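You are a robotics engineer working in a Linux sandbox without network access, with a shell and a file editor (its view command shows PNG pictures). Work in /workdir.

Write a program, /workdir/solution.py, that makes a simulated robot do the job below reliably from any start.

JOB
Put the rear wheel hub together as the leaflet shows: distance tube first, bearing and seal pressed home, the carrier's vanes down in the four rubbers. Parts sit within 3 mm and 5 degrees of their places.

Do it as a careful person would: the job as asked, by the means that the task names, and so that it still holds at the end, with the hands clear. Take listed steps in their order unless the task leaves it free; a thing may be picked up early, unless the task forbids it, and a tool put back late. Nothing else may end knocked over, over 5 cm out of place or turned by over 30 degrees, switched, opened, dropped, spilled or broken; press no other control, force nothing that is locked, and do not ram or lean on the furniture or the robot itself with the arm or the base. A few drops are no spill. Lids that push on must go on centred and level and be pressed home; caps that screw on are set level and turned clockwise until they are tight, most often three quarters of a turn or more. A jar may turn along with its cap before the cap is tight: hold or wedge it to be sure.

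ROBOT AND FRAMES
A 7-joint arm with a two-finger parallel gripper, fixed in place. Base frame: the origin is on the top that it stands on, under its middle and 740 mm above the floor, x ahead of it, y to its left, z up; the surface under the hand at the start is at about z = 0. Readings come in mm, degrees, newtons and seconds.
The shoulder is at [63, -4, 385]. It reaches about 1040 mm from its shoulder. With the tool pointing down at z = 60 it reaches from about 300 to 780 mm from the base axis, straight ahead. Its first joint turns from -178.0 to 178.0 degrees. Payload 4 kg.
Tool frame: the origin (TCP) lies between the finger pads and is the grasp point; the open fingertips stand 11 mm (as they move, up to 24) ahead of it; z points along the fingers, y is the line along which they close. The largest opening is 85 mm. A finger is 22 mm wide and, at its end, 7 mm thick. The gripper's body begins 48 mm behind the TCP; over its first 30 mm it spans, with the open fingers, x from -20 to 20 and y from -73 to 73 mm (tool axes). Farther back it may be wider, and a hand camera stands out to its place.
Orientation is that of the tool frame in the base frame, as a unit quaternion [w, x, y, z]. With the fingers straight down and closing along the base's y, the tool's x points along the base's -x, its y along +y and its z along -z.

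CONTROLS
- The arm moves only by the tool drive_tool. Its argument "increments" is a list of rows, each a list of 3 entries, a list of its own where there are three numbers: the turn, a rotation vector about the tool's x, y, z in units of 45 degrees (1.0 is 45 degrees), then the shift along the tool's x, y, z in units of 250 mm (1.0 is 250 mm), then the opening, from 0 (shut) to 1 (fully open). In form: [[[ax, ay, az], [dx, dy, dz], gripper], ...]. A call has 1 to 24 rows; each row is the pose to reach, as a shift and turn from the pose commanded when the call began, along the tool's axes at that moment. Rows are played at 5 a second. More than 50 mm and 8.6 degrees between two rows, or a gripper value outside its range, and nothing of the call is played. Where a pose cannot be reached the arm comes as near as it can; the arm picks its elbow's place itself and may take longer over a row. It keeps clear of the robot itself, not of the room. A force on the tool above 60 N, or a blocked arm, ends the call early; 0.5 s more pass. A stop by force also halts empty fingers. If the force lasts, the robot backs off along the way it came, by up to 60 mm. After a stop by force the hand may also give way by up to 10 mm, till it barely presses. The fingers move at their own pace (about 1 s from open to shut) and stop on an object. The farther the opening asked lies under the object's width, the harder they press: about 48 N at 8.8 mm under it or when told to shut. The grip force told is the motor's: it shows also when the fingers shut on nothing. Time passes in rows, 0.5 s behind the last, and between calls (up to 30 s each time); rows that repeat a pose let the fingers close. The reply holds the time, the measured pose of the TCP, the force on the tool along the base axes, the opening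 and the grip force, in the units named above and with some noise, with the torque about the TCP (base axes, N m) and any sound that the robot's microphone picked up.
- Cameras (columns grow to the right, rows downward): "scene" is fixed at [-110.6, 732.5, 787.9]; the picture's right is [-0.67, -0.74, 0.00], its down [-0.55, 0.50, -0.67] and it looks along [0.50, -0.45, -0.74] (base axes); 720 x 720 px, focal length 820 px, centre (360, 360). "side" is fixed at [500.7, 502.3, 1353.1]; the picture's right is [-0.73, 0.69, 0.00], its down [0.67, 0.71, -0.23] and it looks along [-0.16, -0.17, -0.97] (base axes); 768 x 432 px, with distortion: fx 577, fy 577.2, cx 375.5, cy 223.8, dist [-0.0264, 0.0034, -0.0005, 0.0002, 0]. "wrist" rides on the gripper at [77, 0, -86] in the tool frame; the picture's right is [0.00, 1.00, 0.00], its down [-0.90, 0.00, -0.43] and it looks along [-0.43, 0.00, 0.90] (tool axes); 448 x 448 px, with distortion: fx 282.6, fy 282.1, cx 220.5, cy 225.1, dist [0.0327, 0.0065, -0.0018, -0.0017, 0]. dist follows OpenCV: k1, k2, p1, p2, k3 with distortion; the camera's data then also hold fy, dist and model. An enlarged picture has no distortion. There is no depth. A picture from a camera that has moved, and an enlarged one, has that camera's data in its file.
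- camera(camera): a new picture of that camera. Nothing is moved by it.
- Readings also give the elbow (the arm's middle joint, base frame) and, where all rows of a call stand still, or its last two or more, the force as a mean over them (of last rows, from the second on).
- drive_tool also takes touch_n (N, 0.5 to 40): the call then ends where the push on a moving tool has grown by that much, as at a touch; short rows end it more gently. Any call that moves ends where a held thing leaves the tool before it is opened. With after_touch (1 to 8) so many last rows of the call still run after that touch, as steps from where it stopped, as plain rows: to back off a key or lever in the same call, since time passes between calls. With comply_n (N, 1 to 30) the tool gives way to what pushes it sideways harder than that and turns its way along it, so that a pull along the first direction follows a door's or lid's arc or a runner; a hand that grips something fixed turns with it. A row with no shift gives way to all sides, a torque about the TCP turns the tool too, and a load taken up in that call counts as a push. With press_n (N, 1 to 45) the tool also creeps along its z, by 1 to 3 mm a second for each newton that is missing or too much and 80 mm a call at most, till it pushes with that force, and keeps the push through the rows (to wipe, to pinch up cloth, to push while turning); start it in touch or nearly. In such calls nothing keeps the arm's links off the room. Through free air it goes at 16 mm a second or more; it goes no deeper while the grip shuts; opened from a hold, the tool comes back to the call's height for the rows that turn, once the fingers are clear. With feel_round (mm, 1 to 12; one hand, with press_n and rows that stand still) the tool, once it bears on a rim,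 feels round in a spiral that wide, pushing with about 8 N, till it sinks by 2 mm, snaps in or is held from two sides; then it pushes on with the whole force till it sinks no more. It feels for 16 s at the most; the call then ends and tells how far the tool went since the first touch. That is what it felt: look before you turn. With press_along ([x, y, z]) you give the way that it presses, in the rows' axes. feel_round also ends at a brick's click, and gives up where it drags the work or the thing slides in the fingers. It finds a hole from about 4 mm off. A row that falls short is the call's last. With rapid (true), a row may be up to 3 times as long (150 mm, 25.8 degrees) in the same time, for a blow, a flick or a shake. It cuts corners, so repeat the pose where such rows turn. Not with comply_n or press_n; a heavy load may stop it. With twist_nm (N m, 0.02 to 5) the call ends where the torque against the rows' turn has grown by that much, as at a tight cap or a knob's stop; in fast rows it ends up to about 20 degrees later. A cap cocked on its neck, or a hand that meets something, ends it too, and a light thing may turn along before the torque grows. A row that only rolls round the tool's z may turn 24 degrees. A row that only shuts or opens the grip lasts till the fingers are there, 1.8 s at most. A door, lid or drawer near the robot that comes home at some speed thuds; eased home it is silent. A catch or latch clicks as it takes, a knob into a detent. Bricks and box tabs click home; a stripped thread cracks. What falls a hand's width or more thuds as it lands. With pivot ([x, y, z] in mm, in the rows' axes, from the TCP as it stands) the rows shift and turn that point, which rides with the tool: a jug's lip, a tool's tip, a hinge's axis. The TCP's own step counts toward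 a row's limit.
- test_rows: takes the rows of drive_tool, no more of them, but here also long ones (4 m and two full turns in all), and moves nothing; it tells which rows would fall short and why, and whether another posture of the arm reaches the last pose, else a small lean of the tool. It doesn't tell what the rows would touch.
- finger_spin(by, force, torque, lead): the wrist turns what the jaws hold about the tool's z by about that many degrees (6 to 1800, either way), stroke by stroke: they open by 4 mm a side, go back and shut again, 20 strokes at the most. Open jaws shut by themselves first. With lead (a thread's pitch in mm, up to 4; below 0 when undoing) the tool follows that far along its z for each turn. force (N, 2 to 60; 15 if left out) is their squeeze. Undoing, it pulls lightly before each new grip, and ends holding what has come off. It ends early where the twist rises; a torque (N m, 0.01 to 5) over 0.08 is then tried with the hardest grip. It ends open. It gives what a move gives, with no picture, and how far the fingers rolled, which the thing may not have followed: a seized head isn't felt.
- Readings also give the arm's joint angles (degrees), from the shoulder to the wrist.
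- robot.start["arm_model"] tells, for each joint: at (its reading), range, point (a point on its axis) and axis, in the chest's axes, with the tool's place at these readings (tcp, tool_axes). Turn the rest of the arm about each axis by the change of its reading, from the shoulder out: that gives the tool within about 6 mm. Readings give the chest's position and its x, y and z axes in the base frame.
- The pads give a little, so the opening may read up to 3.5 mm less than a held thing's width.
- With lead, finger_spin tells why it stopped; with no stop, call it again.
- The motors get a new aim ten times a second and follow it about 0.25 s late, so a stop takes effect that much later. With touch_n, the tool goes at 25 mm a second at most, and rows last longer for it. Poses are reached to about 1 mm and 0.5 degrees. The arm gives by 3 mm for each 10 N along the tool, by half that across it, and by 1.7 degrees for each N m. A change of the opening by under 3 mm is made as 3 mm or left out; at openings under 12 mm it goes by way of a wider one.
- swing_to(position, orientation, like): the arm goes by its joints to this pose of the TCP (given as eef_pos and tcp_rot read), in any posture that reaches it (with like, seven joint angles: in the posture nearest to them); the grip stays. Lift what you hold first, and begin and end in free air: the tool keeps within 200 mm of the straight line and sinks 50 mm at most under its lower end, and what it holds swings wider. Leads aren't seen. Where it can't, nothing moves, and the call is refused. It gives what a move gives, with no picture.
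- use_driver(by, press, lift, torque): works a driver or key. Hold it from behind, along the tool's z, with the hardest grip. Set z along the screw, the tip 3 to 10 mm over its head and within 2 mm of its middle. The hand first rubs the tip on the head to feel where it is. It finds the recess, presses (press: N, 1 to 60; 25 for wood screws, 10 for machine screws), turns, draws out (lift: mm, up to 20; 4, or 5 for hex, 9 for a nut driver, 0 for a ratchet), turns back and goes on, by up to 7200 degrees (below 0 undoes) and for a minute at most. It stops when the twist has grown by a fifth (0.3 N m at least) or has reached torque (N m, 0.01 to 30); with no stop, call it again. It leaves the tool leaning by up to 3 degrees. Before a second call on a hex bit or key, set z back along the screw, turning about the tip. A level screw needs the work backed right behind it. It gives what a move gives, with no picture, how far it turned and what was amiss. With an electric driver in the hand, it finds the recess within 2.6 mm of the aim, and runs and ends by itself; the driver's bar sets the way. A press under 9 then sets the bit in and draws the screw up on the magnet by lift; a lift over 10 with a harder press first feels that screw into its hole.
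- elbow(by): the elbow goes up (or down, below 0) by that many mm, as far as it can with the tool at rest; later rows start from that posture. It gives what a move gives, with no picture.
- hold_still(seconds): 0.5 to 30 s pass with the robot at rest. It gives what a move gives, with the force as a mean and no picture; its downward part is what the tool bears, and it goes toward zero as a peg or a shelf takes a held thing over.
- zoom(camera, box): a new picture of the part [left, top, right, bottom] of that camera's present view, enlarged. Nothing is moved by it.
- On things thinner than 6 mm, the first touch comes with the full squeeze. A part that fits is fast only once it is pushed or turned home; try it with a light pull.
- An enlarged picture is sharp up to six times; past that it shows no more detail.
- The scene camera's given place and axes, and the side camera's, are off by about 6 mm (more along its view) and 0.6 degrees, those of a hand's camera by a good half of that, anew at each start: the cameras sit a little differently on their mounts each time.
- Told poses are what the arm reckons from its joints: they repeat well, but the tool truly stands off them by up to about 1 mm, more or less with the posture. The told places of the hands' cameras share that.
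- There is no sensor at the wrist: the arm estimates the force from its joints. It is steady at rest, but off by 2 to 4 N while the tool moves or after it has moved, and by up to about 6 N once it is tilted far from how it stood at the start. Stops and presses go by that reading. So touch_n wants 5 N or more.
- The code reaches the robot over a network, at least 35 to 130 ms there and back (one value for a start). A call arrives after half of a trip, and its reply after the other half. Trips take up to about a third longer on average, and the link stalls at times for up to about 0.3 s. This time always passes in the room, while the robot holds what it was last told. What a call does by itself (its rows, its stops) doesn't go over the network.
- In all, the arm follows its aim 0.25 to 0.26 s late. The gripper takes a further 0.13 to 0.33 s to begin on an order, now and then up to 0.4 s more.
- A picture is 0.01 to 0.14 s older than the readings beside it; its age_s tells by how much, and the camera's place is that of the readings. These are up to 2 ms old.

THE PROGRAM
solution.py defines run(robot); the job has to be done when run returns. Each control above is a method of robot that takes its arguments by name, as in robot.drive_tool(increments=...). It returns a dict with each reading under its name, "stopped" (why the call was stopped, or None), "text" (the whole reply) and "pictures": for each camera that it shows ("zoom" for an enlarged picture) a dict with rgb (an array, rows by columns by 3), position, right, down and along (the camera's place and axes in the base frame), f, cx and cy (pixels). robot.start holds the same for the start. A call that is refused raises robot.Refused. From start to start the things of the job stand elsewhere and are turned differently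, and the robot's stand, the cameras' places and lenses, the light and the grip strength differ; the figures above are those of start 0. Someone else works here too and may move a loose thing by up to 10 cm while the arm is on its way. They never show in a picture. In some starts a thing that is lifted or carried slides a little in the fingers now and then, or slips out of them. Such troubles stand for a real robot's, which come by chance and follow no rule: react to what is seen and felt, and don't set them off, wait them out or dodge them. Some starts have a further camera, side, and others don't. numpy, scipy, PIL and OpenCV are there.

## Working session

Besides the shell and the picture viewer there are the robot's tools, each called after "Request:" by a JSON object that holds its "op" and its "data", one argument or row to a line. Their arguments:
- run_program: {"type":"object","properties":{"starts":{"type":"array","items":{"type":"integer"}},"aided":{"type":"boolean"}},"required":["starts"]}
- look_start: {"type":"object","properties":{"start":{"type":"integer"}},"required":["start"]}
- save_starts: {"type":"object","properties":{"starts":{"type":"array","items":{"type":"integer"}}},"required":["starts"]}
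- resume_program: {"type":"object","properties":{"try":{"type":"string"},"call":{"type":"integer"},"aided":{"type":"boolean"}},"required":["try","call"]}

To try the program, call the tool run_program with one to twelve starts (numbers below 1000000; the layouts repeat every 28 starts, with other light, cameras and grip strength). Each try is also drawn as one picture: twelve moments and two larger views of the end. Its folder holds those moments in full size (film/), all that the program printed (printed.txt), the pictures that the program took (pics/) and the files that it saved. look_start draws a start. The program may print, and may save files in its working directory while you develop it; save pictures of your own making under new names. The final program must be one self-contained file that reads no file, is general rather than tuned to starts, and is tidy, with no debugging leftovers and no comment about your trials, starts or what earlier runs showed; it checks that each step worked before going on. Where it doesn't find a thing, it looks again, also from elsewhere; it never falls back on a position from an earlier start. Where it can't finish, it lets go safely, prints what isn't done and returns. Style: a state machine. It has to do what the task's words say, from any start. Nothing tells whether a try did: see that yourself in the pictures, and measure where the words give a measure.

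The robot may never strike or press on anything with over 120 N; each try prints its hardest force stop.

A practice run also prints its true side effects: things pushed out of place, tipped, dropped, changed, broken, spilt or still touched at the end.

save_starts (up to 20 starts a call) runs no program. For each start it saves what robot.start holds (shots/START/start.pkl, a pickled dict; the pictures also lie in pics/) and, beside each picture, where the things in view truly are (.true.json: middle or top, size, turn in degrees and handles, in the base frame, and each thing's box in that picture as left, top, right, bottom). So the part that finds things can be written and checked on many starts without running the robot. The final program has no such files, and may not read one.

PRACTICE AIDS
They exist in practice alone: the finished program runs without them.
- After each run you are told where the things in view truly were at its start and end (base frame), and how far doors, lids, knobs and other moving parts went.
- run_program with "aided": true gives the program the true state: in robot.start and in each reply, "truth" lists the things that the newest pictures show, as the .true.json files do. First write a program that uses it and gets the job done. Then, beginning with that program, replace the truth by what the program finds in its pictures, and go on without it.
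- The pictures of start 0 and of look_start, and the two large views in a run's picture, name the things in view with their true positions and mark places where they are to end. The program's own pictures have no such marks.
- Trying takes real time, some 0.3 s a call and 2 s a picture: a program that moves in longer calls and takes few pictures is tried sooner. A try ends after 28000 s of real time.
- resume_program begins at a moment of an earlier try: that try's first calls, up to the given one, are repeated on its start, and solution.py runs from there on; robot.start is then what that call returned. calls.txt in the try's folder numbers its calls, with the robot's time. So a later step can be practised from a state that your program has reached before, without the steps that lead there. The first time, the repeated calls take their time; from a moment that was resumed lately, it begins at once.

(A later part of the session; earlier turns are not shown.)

View /tmp/m.png

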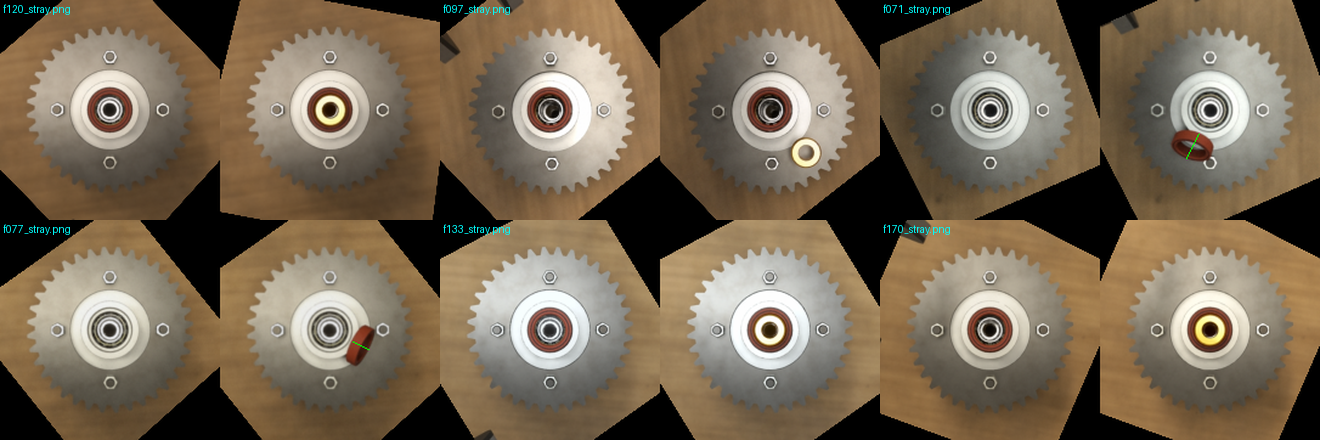

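```bash
cd /workdir && wc -l src/*.py && cat build.sh && cat src/a1_base.py src/a2_arm.py
```

```text
   99 src/a1_base.py
  253 src/a2_arm.py
  163 src/a3_parts.py
  111 src/a4_view.py
  141 src/a5_fit.py
  174 src/a6_find.py
  220 src/a7_plan.py
  305 src/a8_bench.py
  370 src/a9_job.py
  206 src/z_dev.py
 2042 total
#!/bin/sh
cd /workdir
cat src/a[1-9]*.py > solution.py
if [ "$1" = dev ]; then echo "$2" >> solution.py; cat src/z_dev.py >> solution.py; fi
python3 -m py_compile solution.py && wc -l solution.py
"""Puts the rear wheel hub together: tube, bearing, rubbers, carrier, seal, collar.

Lengths are in mm, angles in degrees, forces in N. A pose is a 4 x 4 matrix in
the base frame. A part's own frame lies in the middle of its top face, z up.
"""
import contextlib
import functools
import itertools
from dataclasses import dataclass, replace

import cv2
import numpy as np
from scipy.spatial.transform import Rotation


class Setback(Exception):
    """A step did not go as planned; the state machine recovers from it."""


# ---------------------------------------------------------------- poses

def pose_of(position, rotation=np.eye(3)):
    pose = np.eye(4)
    pose[:3, :3], pose[:3, 3] = rotation, position
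    return pose


def rotation_of(vector):
    return Rotation.from_rotvec(vector, degrees=True).as_matrix()


def vector_of(rotation):
    return Rotation.from_matrix(rotation).as_rotvec(degrees=True)


def twist(six):
    """The pose of a shift (first three numbers) and a rotation vector."""
    return pose_of(six[:3], rotation_of(six[3:]))


def upright(position, yaw=0.0):
    return pose_of(position, rotation_of([0, 0, yaw]))


def inverse(pose):
    return pose_of(-pose[:3, :3].T @ pose[:3, 3], pose[:3, :3].T)


def apply(pose, points):
    return np.asarray(points, float) @ pose[:3, :3].T + pose[:3, 3]


def shifted(pose, shift):
    return pose_of(pose[:3, 3] + shift, pose[:3, :3])


def raised(pose, by):
    return shifted(pose, [0, 0, by])


def wrap(angle):
    return (angle + 180) % 360 - 180


def heading(vector):
    return np.degrees(np.arctan2(vector[1], vector[0]))


def unit(angle):
    return np.array([np.cos(np.radians(angle)), np.sin(np.radians(angle)), 0 * angle]).T


def apart(pose, other):
    """The level distance between two poses."""
    return np.linalg.norm(pose[:2, 3] - other[:2, 3])


def lean_of(pose):
    """How far the pose's z axis is off the vertical."""
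    return np.degrees(np.arccos(min(abs(pose[2, 2]), 1.0)))


def pointing_down(yaw, pitch=0.0):
    """The tool's rotation with the camera out at heading yaw; pitch lowers the camera."""
    return rotation_of([0, 0, yaw]) @ np.diag([1.0, -1.0, -1.0]) @ rotation_of([0, -pitch, 0])


def tilt_and_yaw(pose):
    """Splits a tool's rotation into a tilt about a level axis and a yaw."""
    axis = np.cross([0, 0, -1.0], pose[:3, 2])
    size = np.linalg.norm(axis)
    tilt = axis / max(size, 1e-12) * np.degrees(np.arctan2(size, -pose[2, 2]))
    return tilt, heading(rotation_of(-tilt) @ pose[:3, 0])


def box_corners(*sides):
    return np.array(list(itertools.product(*sides)), float)


# ---------------------------------------------------------------- arm and hand

SHOULDER = np.array([60.0, 0.0, 384.8])
UPPER_ARM, FOREARM, WRIST_TO_TCP = 420.8, 314.3, 309.5
WRIST_REACH = (272.0, 722.0)
WRIST_OFF_AXIS = 260.0  # any nearer, and the elbow leans back over the base
LEFTMOST = 98.0         # beyond this azimuth the arm meets the pole on its base plate
GIVE = 0.45             # mm that the arm gives for each N along the tool
WIDEST = 85.0
FINGER_HALF_WIDTH, FINGER_THICKNESS = 11.0, 7.0
SAFE_HEIGHT = 300.0     # with the TCP this high, the fingers clear the leaflet
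CARRY_HEIGHT = 205.0    # with the TCP this high, the hand's body and camera clear it


def fingertip(opening):
    """How far the fingertips stand ahead of the TCP."""
    return 23.6 - 12.6 * (max(opening - 10, 0) / 75) ** 2


def finger_boxes(opening):
    """The fingers and their links, as x, y and z ranges in the tool frame."""
    tip, inner = fingertip(opening), opening / 2
    layers = [(FINGER_HALF_WIDTH, FINGER_THICKNESS, (tip - 10, tip)),
              (FINGER_HALF_WIDTH, 14, (tip - 37, tip - 10)), (16, 30, (-50, tip - 37))]
    return [((-half, half), (side * inner, side * (inner + thick)), span)
            for side in (-1, 1) for half, thick, span in layers]


def finger_corners(opening):
    return np.concatenate([box_corners(*box) for box in finger_boxes(opening)])


@functools.lru_cache
def hand_points(opening):
    """Points that fill the hand, its camera and the wrist."""
    span = max(62, opening / 2 + 30)
    boxes = finger_boxes(opening) + [
        ((-20, 20), (-span, span), (-80, -48)), ((-38, 38), (-42, 42), (-310, -80)),
        ((62, 105), (-24, 24), (-125, -75)), ((-62, -38), (-24, 24), (-150, -90)),
        ((38, 80), (-47, 47), (-175, -145))]
    return np.concatenate([
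        box_corners(*(np.linspace(a, b, int(abs(b - a) / 19) + 2) for a, b in box))
        for box in boxes])


def wrist_of(pose):
    return pose[:3, 3] - WRIST_TO_TCP * pose[:3, 2] - SHOULDER


def posture(pose):
    """The joint angles for a tool pose with the elbow up, or None if out of reach."""
    wrist = wrist_of(pose)
    reach = np.linalg.norm(wrist)
    azimuth = heading(wrist)
    if (not WRIST_REACH[0] <= reach <= WRIST_REACH[1] or np.hypot(*wrist[:2]) < WRIST_OFF_AXIS
            or not -LEFTMOST - 30 < azimuth < LEFTMOST):
        return None
    shoulder = np.degrees(np.arccos(wrist[2] / reach) - np.arccos(
        (reach ** 2 + UPPER_ARM ** 2 - FOREARM ** 2) / (2 * reach * UPPER_ARM)))
    elbow = np.degrees(np.arccos(
        (reach ** 2 - UPPER_ARM ** 2 - FOREARM ** 2) / (2 * UPPER_ARM * FOREARM)))
    forearm = rotation_of([0, 0, azimuth]) @ rotation_of([0, shoulder + elbow, 0])
    hand = forearm.T @ pose[:3, :3]
    swivel = (heading(hand[:, 2]) + 90) % 180 - 90
    hand = rotation_of([0, 0, -swivel]) @ hand
    bend = np.degrees(np.arctan2(hand[0, 2], hand[2, 2]))
    roll = np.degrees(np.arctan2(hand[1, 0], -hand[1, 1]))
    return np.array([azimuth, shoulder, 0, elbow, -swivel, bend, roll])


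class Arm:
    """Straight, guarded moves in the base frame."""

    def __init__(self, robot):
        self.robot = robot
        self.heard = ""
        self.load = None        # the width of what the fingers should be holding
        self.read(robot.start)
        self.aim = self.pose
        self.opening = min(self.width, WIDEST)

    def read(self, reply):
        w, x, y, z = reply["tcp_rot"]
        self.pose = pose_of(reply["eef_pos"], Rotation.from_quat([x, y, z, w]).as_matrix())
        self.joints = np.array(reply["joint angles"])
        self.elbow = np.array(reply["elbow"])
        self.width, self.squeeze = reply["grip_width"], reply["grip_force"]
        self.push = reply["ft_force"][2]
        self.stopped = reply.get("stopped") or ""
        self.heard += reply.get("text", "").partition("heard:")[2]

    @property
    def flipped(self):
        """Whether the wrist has turned over, which shifts the last joint by half a turn."""
        return abs(self.joints[4]) > 90

    @property
    def holding(self):
        return self.load is not None and abs(self.width - self.load) < 4 and self.squeeze > 1.5

    def check_hold(self):
        if self.load is not None and not self.holding:
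            raise Setback("it is not in the fingers")

    def roll_for(self, pose):
        """The last joint's angle at a pose, or None if the arm cannot take the pose."""
        joints = posture(pose)
        return None if joints is None else wrap(joints[6] + 180 * self.flipped)

    def strain(self, *poses):
        """How awkward the worst of these poses is: 0 is easy, infinite is impossible."""
        worst = 0
        for pose in poses:
            joints, wrist = posture(pose), wrist_of(pose)
            if joints is None or abs(joints[5]) > 110:
                return np.inf
            swivel, bend, roll = abs(joints[4]), joints[5], abs(wrap(joints[6] + 180 * self.flipped))
            excesses = (roll / 110, (roll - 140) / 8, (swivel - (65 if bend > 0 else 20)) / 8,
                        (325 - np.hypot(*wrist[:2])) / 35, (np.linalg.norm(wrist) - 680) / 40)
            worst = max(worst, sum(max(excess, 0) ** 2 for excess in excesses))
        return worst

    def drive(self, path, **options):
        """Plays poses as rows; tells whether all of them were played."""
        for first in range(0, len(path), 24):
            chunk = path[first:first + 24]
            steps = [inverse(self.aim) @ pose for pose in chunk]
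            rows = [[(vector_of(step[:3, :3]) / 45).tolist(), (step[:3, 3] / 250).tolist(),
                     self.opening / WIDEST] for step in steps]
            self.read(self.robot.drive_tool(increments=rows, **options))
            self.aim = chunk[-1]
            miss = inverse(self.aim) @ self.pose
            off = np.linalg.norm(miss[:3, 3]) > 4 or np.linalg.norm(vector_of(miss[:3, :3])) > 3
            if self.stopped or (off and not options):
                self.aim = self.pose
                return False
        return True

    def path_to(self, goal, step):
        """A straight path, turning the way that keeps the last joint within its range."""
        (tilt, yaw), (end_tilt, end_yaw) = tilt_and_yaw(self.aim), tilt_and_yaw(goal)
        turn = wrap(end_yaw - yaw)
        roll, end_roll = self.roll_for(self.aim), self.roll_for(goal)
        if abs(turn) > 10 and end_roll is not None:
            roll = self.joints[6] + (0 if roll is None else wrap(roll - self.joints[6]))
            likely = end_roll - roll + wrap(heading(wrist_of(goal)) - heading(wrist_of(self.aim)))
            turn = likely + wrap(turn - likely)
        shift = goal[:3, 3] - self.aim[:3, 3]
        count = int(max(np.linalg.norm(shift) / step,
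                        (abs(turn) + np.linalg.norm(end_tilt - tilt)) / 8)) + 1
        path = [pose_of(self.aim[:3, 3] + part * shift,
                        rotation_of(tilt + part * (end_tilt - tilt))
                        @ pointing_down(yaw + part * turn))
                for part in np.linspace(0, 1, count + 1)[1:]]
        nearest = min(320, *(np.hypot(*wrist_of(pose)[:2]) for pose in (self.aim, goal)))
        path = [self.within_reach(pose, nearest) for pose in path[:-1]] + [goal]
        for index in range(200):    # where the path bends round the base, its steps grow
            pair = [self.aim, *path][index:index + 2]
            while len(pair) == 2 and apart(*pair) > 38 and len(path) < 200:
                halfway = pose_of((pair[0] + pair[1])[:3, 3] / 2, pair[1][:3, :3])
                pair[1] = self.within_reach(halfway, nearest)
                path.insert(index, pair[1])
        return path + [goal]

    @staticmethod
    def within_reach(pose, nearest=WRIST_OFF_AXIS):
        """Moves a waypoint level, so that the wrist is neither too near nor too far."""
        wrist = wrist_of(pose)
        level = np.linalg.norm(wrist[:2])
        near, far = (np.sqrt(max(reach ** 2 - wrist[2] ** 2, nearest ** 2))
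                     for reach in WRIST_REACH)
        return shifted(pose, unit(heading(wrist)) * (np.clip(level, near, far) - level))

    def move(self, goal, step=35):
        """Goes to a pose through free air."""
        for _ in range(4):
            arrived = self.drive(self.path_to(goal, step))
            self.check_hold()
            if arrived:
                return
            if self.stopped and "left the tool" not in self.stopped:
                raise Setback(f"a move was {self.stopped}")
        raise Setback("the arm fell short of a pose")

    def rise(self, height):
        if self.pose[2, 3] < height - 2:
            self.move(self.within_reach(raised(self.aim, height - self.aim[2, 3])), step=20)

    def travel(self, goal, height=SAFE_HEIGHT):
        """Goes up to a height, across and down to a pose."""
        self.rise(height)
        if goal[2, 3] < height - 2:
            self.move(self.within_reach(raised(goal, height - goal[2, 3])))
            self.elbow_up()
        self.move(goal)
        self.elbow_up()

    def settle(self, goal):
        """Goes to a nearby pose and trims out what the joints leave over."""
        self.move(goal, step=15)
        for _ in range(3):
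            shift = goal[:3, 3] - self.pose[:3, 3]
            turn = vector_of(goal[:3, :3] @ self.pose[:3, :3].T)
            if np.linalg.norm(shift[:2]) < 0.45 and np.abs(turn).max() < 0.4:
                break
            self.drive([pose_of(self.aim[:3, 3] + 0.6 * shift,
                                rotation_of(0.6 * turn) @ self.aim[:3, :3])] * 2)

    def lower(self, height, touch=8, step=4):
        """Lowers the TCP to a height or to a touch; returns what is left of the way."""
        goal = raised(self.aim, height - self.pose[2, 3])
        self.drive(self.path_to(goal, step), touch_n=touch)
        self.check_hold()
        return self.pose[2, 3] - height

    def lift(self, by, step=15):
        self.move(raised(self.aim, by + self.pose[2, 3] - self.aim[2, 3]), step)

    def grip(self, opening):
        self.opening = float(np.clip(opening, 0, WIDEST))
        for _ in range(2):
            if self.drive([self.aim] * 3):
                break

    def press(self, force):
        """Pushes straight down with a force; returns the height that the TCP comes to."""
        down = self.aim[:3, :3].T @ [0, 0, -1.0]
        steady = min(force, 45)
        self.drive([self.aim] * 10, press_n=steady, press_along=down.tolist())
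        self.aim = raised(self.pose, -GIVE * steady)
        if force > steady:
            self.drive([raised(self.aim, -GIVE * (force - steady))] * 4)
            self.aim = raised(self.pose, -GIVE * force)
        return self.pose[2, 3]

    def elbow_up(self):
        """Brings the elbow back over the arm if it has wandered to a side."""
        if abs((self.elbow - SHOULDER) @ unit(heading(wrist_of(self.pose)) + 90)) > 45:
            self.read(self.robot.elbow(by=300))

    def unflip(self):
        """Turns the wrist back if it has turned over, by way of a nearly straight wrist."""
        wrist = wrist_of(self.aim)
        rotation = pointing_down(heading(wrist), -40)
        goal = pose_of(SHOULDER + wrist + WRIST_TO_TCP * rotation[:, 2], rotation)
        if self.flipped and posture(goal) is not None:
            with contextlib.suppress(self.robot.Refused):
                self.read(self.robot.swing_to(
                    position=goal[:3, 3].tolist(), like=posture(goal).tolist(),
                    orientation=np.roll(Rotation.from_matrix(rotation).as_quat(), 1).tolist()))
                self.aim = self.pose if self.stopped else goal
```

```bash
cd /workdir && cat src/a9_job.py
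```

```text
# ---------------------------------------------------------------- the state machine

MOST_SETBACKS = 8           # for each part
MOST_PARKINGS = 12
MOST_SEARCHES = 3
MOST_PRESSES = 2
HEAVY_REACH = 805.0         # farther out the shoulder cannot lift the carrier
# A part that catches on the rim of its seat is tried again so far along the tool's x and y.
NUDGES = ((0, 0), (-0.7, 0), (-0.4, 0.6), (-0.4, -0.6), (0.4, 0.6), (0.4, -0.6), (-1.3, 0))


class Job:
    """Each state is a method that returns the next state."""

    def __init__(self, robot):
        self.arm = Arm(robot)
        self.eyes = Eyes(robot, self.arm)
        self.bench = Bench(self.arm, self.eyes)
        self.troubles = (Setback, robot.Refused)
        self.todo = list(LEAFLET_ORDER)
        self.calibrated = False
        self.setbacks = 0
        self.place = None       # where the part stands on the bench
        self.grasp = None
        self.taken_at = None    # the tool's pose when it took the part
        self.held = None        # the part's pose in the tool frame
        self.parking = None     # where to stand the part, to take it anew
        self.seat = 0           # which of the part's seats it goes into
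        self.grip_setbacks = 0
        self.catches = 0
        self.parkings = 0
        self.searches = 0
        self.failed_grasps = []
        self.presses = 0        # since the part was let go in its seat
        self.pressed = False    # whether the last press brought it home
        self.astray = False     # whether it may have been left anywhere on the hub
        self.stray = None
        self.giving_up = False
        self.pockets = set()    # those whose rubbers are pressed home

    @property
    def part(self):
        return self.todo[0]

    def run(self):
        closing = {self.put_back: self.set_down, self.set_down: self.withdraw, self.withdraw: None}
        state = self.find_hub
        while state:
            try:
                state = state()
            except self.troubles as trouble:
                print(f"Setback in {state.__name__}: {trouble}.")
                self.setbacks += 1
                state = (closing.get(state, self.withdraw) if self.giving_up else
                         self.recover if self.setbacks <= MOST_SETBACKS else self.give_up)
        missing = ", ".join(part.name for part in self.todo)
        print(f"Not done: {missing}." if missing else "The hub is put together.")

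    def find_hub(self):
        self.arm.rise(SAFE_HEIGHT)
        self.bench.find_hub([HUB])
        return self.calibrate

    def calibrate(self):
        self.bench.calibrate_cameras()
        self.calibrated = True
        return self.inspect_hub

    def inspect_hub(self):
        """Sees from above whether the present part is in its seat, astray on the hub, or neither."""
        part, bench = self.part, self.bench
        capped = CARRIER not in self.todo or (part is CARRIER and self.pressed)
        view = bench.view_hub([CAPPED_HUB] if capped else [HUB] + [CAPPED_HUB] * (part is CARRIER))
        if part is RUBBER:
            seated = self.presses and self.seat in bench.filled_pockets(view)
        else:
            seated = (self.presses or self.astray) and bench.shows_in_hub(view, part)
        if seated and self.pressed:
            bench.note_tidy(view)
            return self.tick_off
        if seated and self.presses < MOST_PRESSES:
            return self.press_home
        if self.pressed:
            raise Setback("it does not show in its seat")
        if not (self.presses or self.astray):
            bench.note_tidy(view)
        self.presses, self.stray = 0, bench.stray_in(view, part)
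        return self.find_part if self.stray is None else self.take_off_hub

    def tick_off(self):
        part = self.todo.pop(0)
        print(f"The {part.name} is in its place.")
        if part is RUBBER:
            self.pockets.add(self.seat)
        self.setbacks = self.parkings = self.searches = self.presses = 0
        self.astray = self.pressed = False
        return self.find_part if self.todo else self.withdraw

    def take_off_hub(self):
        """Takes a part that lies astray on the hub, by what stands above all that belongs there."""
        arm, part = self.arm, self.part
        middle, across, width = self.stray
        outwards = heading(middle - self.bench.top[:3, 3])
        radius = apart(pose_of(middle), self.bench.top)
        floor = max(part.entry, RUBBER.home * (part is RUBBER)) + 1
        if self.bench.shape is CAPPED_HUB and radius > 28:
            # On the sprocket the fingers have to pass by the boss.
            middle = middle + unit(outwards) * max(48 - radius, 0)
            floor, across = SPROCKET_HEIGHT + 2, outwards + 90
        tool = min((pose_of([*middle[:2], floor + fingertip(0)], pointing_down(across + turn))
                    for turn in (-90, 90)), key=arm.strain)
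        arm.opening = min(max(width, part.width) + 24, WIDEST)
        arm.travel(raised(tool, 65))
        if arm.lower(tool[2, 3]) > 2:
            arm.lift(4)
        arm.grip(SEAL_SQUASHED if part is SEAL and width > 28 else 0)
        arm.lift(30, step=6)
        if arm.width < 4 or arm.squeeze < 1.5:
            print(f"The {part.name} could not be taken off the hub.")
            return self.find_part
        arm.load = arm.width
        return self.put_back

    def find_part(self):
        self.arm.rise(SAFE_HEIGHT + 30 * self.arm.flipped)
        self.arm.unflip()
        self.arm.opening = WIDEST
        self.place = self.bench.find(self.part)
        self.grip_setbacks = self.catches = 0
        return self.feel_fingers if self.place is None else self.plan_grasp

    def feel_fingers(self):
        """A part that is nowhere to be seen may be caught on a finger."""
        self.arm.grip(0)
        if self.arm.width > 4 and self.taken_at is not None:
            self.arm.load = self.arm.width
            return self.put_back
        print(f"The {self.part.name} is nowhere to be seen.")
        self.searches += 1
        self.arm.opening = WIDEST
        return self.inspect_hub if self.searches < MOST_SEARCHES else self.give_up

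    def open_seats(self):
        return {index: seat for index, seat in enumerate(self.bench.seats(self.part))
                if self.part is not RUBBER or index not in self.pockets}

    def plan_grasp(self):
        """Chooses how to take the part, and where to stand it if that grip cannot put it in."""
        def further_cost(grasp, held):
            failures = sum(abs(wrap(grasp.yaw - other.yaw)) < 20 and abs(grasp.pitch - other.pitch) < 8
                           for other in self.failed_grasps)
            return 5 * failures ** 2 + (
                choose_placing(self.arm, self.open_seats(), held)[0] if grasp.direct else 0)

        space = self.bench.room_round(self.part, self.place)
        self.grasp = choose_grasp(self.arm, space, self.part, self.place, further_cost)
        if self.grasp is None:
            raise Setback("it is out of reach")
        self.parking = None
        return self.approach if self.grasp.direct else self.plan_parking

    def plan_parking(self):
        held = inverse(self.grasp.tool(self.part, self.place)) @ self.place
        space, places = self.bench.room_to_park(self.part, self.place)
        self.parking = choose_parking(self.arm, space, self.part, self.grasp, held, places)
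        if self.parking is None:
            raise Setback("there is no room to take it anew")
        return self.approach

    def approach(self):
        """Brings the open fingers round the part, looking again on the way down."""
        arm, part = self.arm, self.part
        top = 2 * middle_of(part, self.place)[2]

        def over_part(gap):
            tool = self.grasp.tool(part, self.place)
            return raised(tool, top + gap - apply(tool, finger_corners(arm.opening))[:, 2].min())

        gaps = (max(72 - top, 20), 8)
        self.failed_grasps.append(self.grasp)   # until it proves good
        arm.opening = self.grasp.opening
        arm.travel(over_part(gaps[0]))
        for gap in gaps:
            if gap != gaps[0] and arm.lower(over_part(gap)[2, 3]) > 3:
                raise Setback("the hand met something on the way down")
            if stands(self.place):
                self.place, score = self.bench.measure(part, self.place, 5)
                if score < 0.42:
                    self.failed_grasps.pop()
                    raise Setback("it is no longer where it was")
            arm.settle(over_part(gap))
        if arm.lower(self.grasp.tool(part, self.place)[2, 3]) > 2:
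            raise Setback("the fingers met something beside it")
        return self.take

    def take(self):
        self.arm.grip(self.grasp.shut)
        self.taken_at, self.stray, self.astray = self.arm.pose, None, False
        self.held = inverse(self.arm.pose) @ self.place
        self.arm.load = self.grasp.width
        self.arm.check_hold()
        self.failed_grasps = []
        self.bench.forget(self.place)
        too_far = np.hypot(*self.arm.pose[:2, 3]) - HEAVY_REACH
        if self.part is CARRIER and too_far > 0:
            inwards = too_far * unit(heading(-self.arm.pose[:, 3]))
            self.arm.move(raised(shifted(self.arm.aim, inwards), 3), step=6)
        self.arm.lift(15, step=8)
        return self.carry

    def look_in_hand(self, size):
        """Updates how the part is held; returns the view, with the part hidden."""
        view = self.eyes.wrist((self.arm.pose @ self.held)[:3, 3] - [0, 0, self.part.height / 3], size)
        pose, score = fit_held(view, self.part, view.tool @ self.held)
        if score < 0.3:
            raise Setback("it cannot be made out in the hand")
        self.held = inverse(view.tool) @ pose
        view.hide_part(self.part, pose)
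        return view

    def carry(self):
        self.arm.rise(CARRY_HEIGHT)
        if self.parking is not None:
            return self.park
        self.look_in_hand(2 * self.part.radius + 50)
        strain, self.seat = choose_placing(self.arm, self.open_seats(), self.held)
        if not np.isfinite(strain):
            raise Setback("the hand cannot bring it to its seat")
        return self.align

    def tool_at(self, top):
        """The tool's pose that has the part over its seat, with its top at this height."""
        seat = raised(self.bench.seats(self.part)[self.seat], top - self.part.home)
        return seat @ inverse(self.held) @ pose_of([*NUDGES[self.catches % len(NUDGES)], 0])

    def align(self):
        """Sees the part and the hub in one picture and brings the one over the other."""
        arm, part = self.arm, self.part
        hover = max(part.entry, RUBBER.home * bool(self.pockets)) + part.height + 8
        # The carrier would hide the hub, so the hub is seen from beside it.
        tool = self.tool_at(hover + 12)
        back = (65 - self.grasp.pitch) * (part is CARRIER)
        arm.travel(shifted(tool, -back * unit(heading(tool[:, 0]))), CARRY_HEIGHT)
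        if part is CARRIER:
            view = self.eyes.wrist(self.bench.hub[:3, 3], 170)
            view.hide_part(part, view.tool @ self.held)
            if not self.bench.refit_hub(view, 5):
                raise Setback("the hub is not where it was")
        for _ in range(4):
            arm.settle(self.tool_at(hover))
            view = self.look_in_hand(2 * part.radius + 90)
            if part is not CARRIER and not self.bench.refit_hub(view, 4):
                raise Setback("the hub is not where it was")
            if part is COLLAR:
                self.bench.refit_hub(view, 0.6, SEAL)
            if apart(self.tool_at(hover), arm.pose) < 1.4:
                arm.settle(self.tool_at(hover))
                return self.insert
        raise Setback("it does not come to rest over its seat")

    def insert(self):
        """Lowers the part as far as the fingers can follow it."""
        arm, part = self.arm, self.part
        finger_drop = -apply(inverse(self.held), finger_corners(arm.width))[:, 2].min()
        top = max(part.home - 1, part.entry + 0.8 + finger_drop)
        height = self.tool_at(top)[2, 3]
        way_in = part.entry + part.height - top
        for push in part.pushes:
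            left = arm.lower(height - 1.2, touch=push, step=min(push / 4, 4)) - 1.2
            if not 1.5 < left < way_in + 1:
                break
        if left < max(1.8, way_in / 2):
            return self.let_go
        self.catches += 1
        if self.catches % len(NUDGES) == 0:
            raise Setback("it does not go into its seat")
        return self.align

    def release(self, margin):
        """Opens by a margin and lifts off. A finger that stands in the seal goes to its middle."""
        self.arm.load = None
        self.arm.grip(self.arm.width + (6.4 if self.arm.width < 14 else margin))
        self.arm.lift(self.part.depth + 12)

    def let_go(self):
        self.release(8)
        return self.press_home

    def park(self):
        """Stands the part on the bench, to take it anew."""
        tool = self.parking @ inverse(self.held)
        self.arm.travel(raised(tool, 65), SAFE_HEIGHT if self.grasp.tipping else CARRY_HEIGHT)
        if self.arm.lower(tool[2, 3] - 8) > (25 if self.grasp.tipping else 16):
            raise Setback("something is in the way on the bench")
        self.release(self.grasp.opening - self.arm.width)
        self.bench.leads.append((1.0, self.part, self.parking))
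        self.parkings += 1
        return self.inspect_hub if self.parkings < MOST_PARKINGS else self.give_up

    def press_home(self):
        """Presses on the part with the fingertips, harder till it is at its height or snaps."""
        arm, part = self.arm, self.part
        seat = self.bench.seats(part)[self.seat if part is RUBBER else 0]
        tip = fingertip(part.press_opening)
        yaws = (heading(seat[:, 0]) + np.array([-90, 90]) if part is RUBBER
                else tilt_and_yaw(arm.aim)[1] + np.arange(0, 360, 30))
        tools = [pose_of(seat[:3, 3] + [0, 0, tip + 32], pointing_down(yaw)) for yaw in yaws]
        tool = min(tools, key=lambda tool: arm.strain(tool)
                   + np.linalg.norm(tool[:3, 0] - arm.aim[:3, 0]))
        arm.rise(tool[2, 3])
        arm.opening = part.press_opening
        arm.move(tool)
        arm.settle(tool)
        arm.heard = ""
        self.presses += 1
        if arm.lower(part.home + tip - 4.5) < 2:
            self.presses = MOST_PRESSES
            raise Setback("the fingers do not feel it in its seat")
        for force in part.press_forces:
            proud = arm.press(force) - tip - part.home
            if "snap" in arm.heard or proud < (-2 if part.snaps else 1):
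                break
        arm.lift(25)
        if proud > (2 if "snap" in arm.heard else 0.7 if part.snaps else 1.5):
            raise Setback(f"it stands {proud:.1f} mm proud")
        self.pressed = True
        return self.inspect_hub

    def recover(self):
        """Goes on with a part that is still held; else clears the hand and looks anew."""
        self.arm.grip(self.arm.opening)
        self.pressed = False
        if self.arm.holding:
            self.grip_setbacks += 1
            return self.carry if self.grip_setbacks < 2 and self.stray is None else self.put_back
        if self.arm.load is not None or self.presses:
            self.bench.fallen[self.part] = [upright([*self.arm.pose[:2, 3], 0])]
            self.astray = True
        self.arm.load = None
        self.arm.grip(max(self.arm.opening, self.arm.width + 6))
        self.arm.rise(SAFE_HEIGHT)
        return self.inspect_hub if self.calibrated else self.find_hub

    def put_back(self):
        """Brings the part back over the place that it was taken from."""
        self.arm.travel(raised(self.taken_at, 80), CARRY_HEIGHT)
        return self.set_down

    def set_down(self):
        """Lowers the part till it touches, however it is held, and lets go."""
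        arm = self.arm
        arm.lower(arm.pose[2, 3] + 2 - apply(arm.pose, finger_corners(arm.width))[:, 2].min())
        self.release(20)
        self.bench.fallen[self.part] = [upright([*arm.pose[:2, 3], 0])]
        self.parkings += 1
        self.giving_up |= self.parkings >= MOST_PARKINGS
        return self.withdraw if self.giving_up else self.inspect_hub

    def give_up(self):
        self.giving_up = True
        return self.put_back if self.arm.holding else self.withdraw

    def withdraw(self):
        if self.arm.load is not None:
            self.release(20)
        self.arm.rise(SAFE_HEIGHT)


def run(robot):
    Job(robot).run()
```

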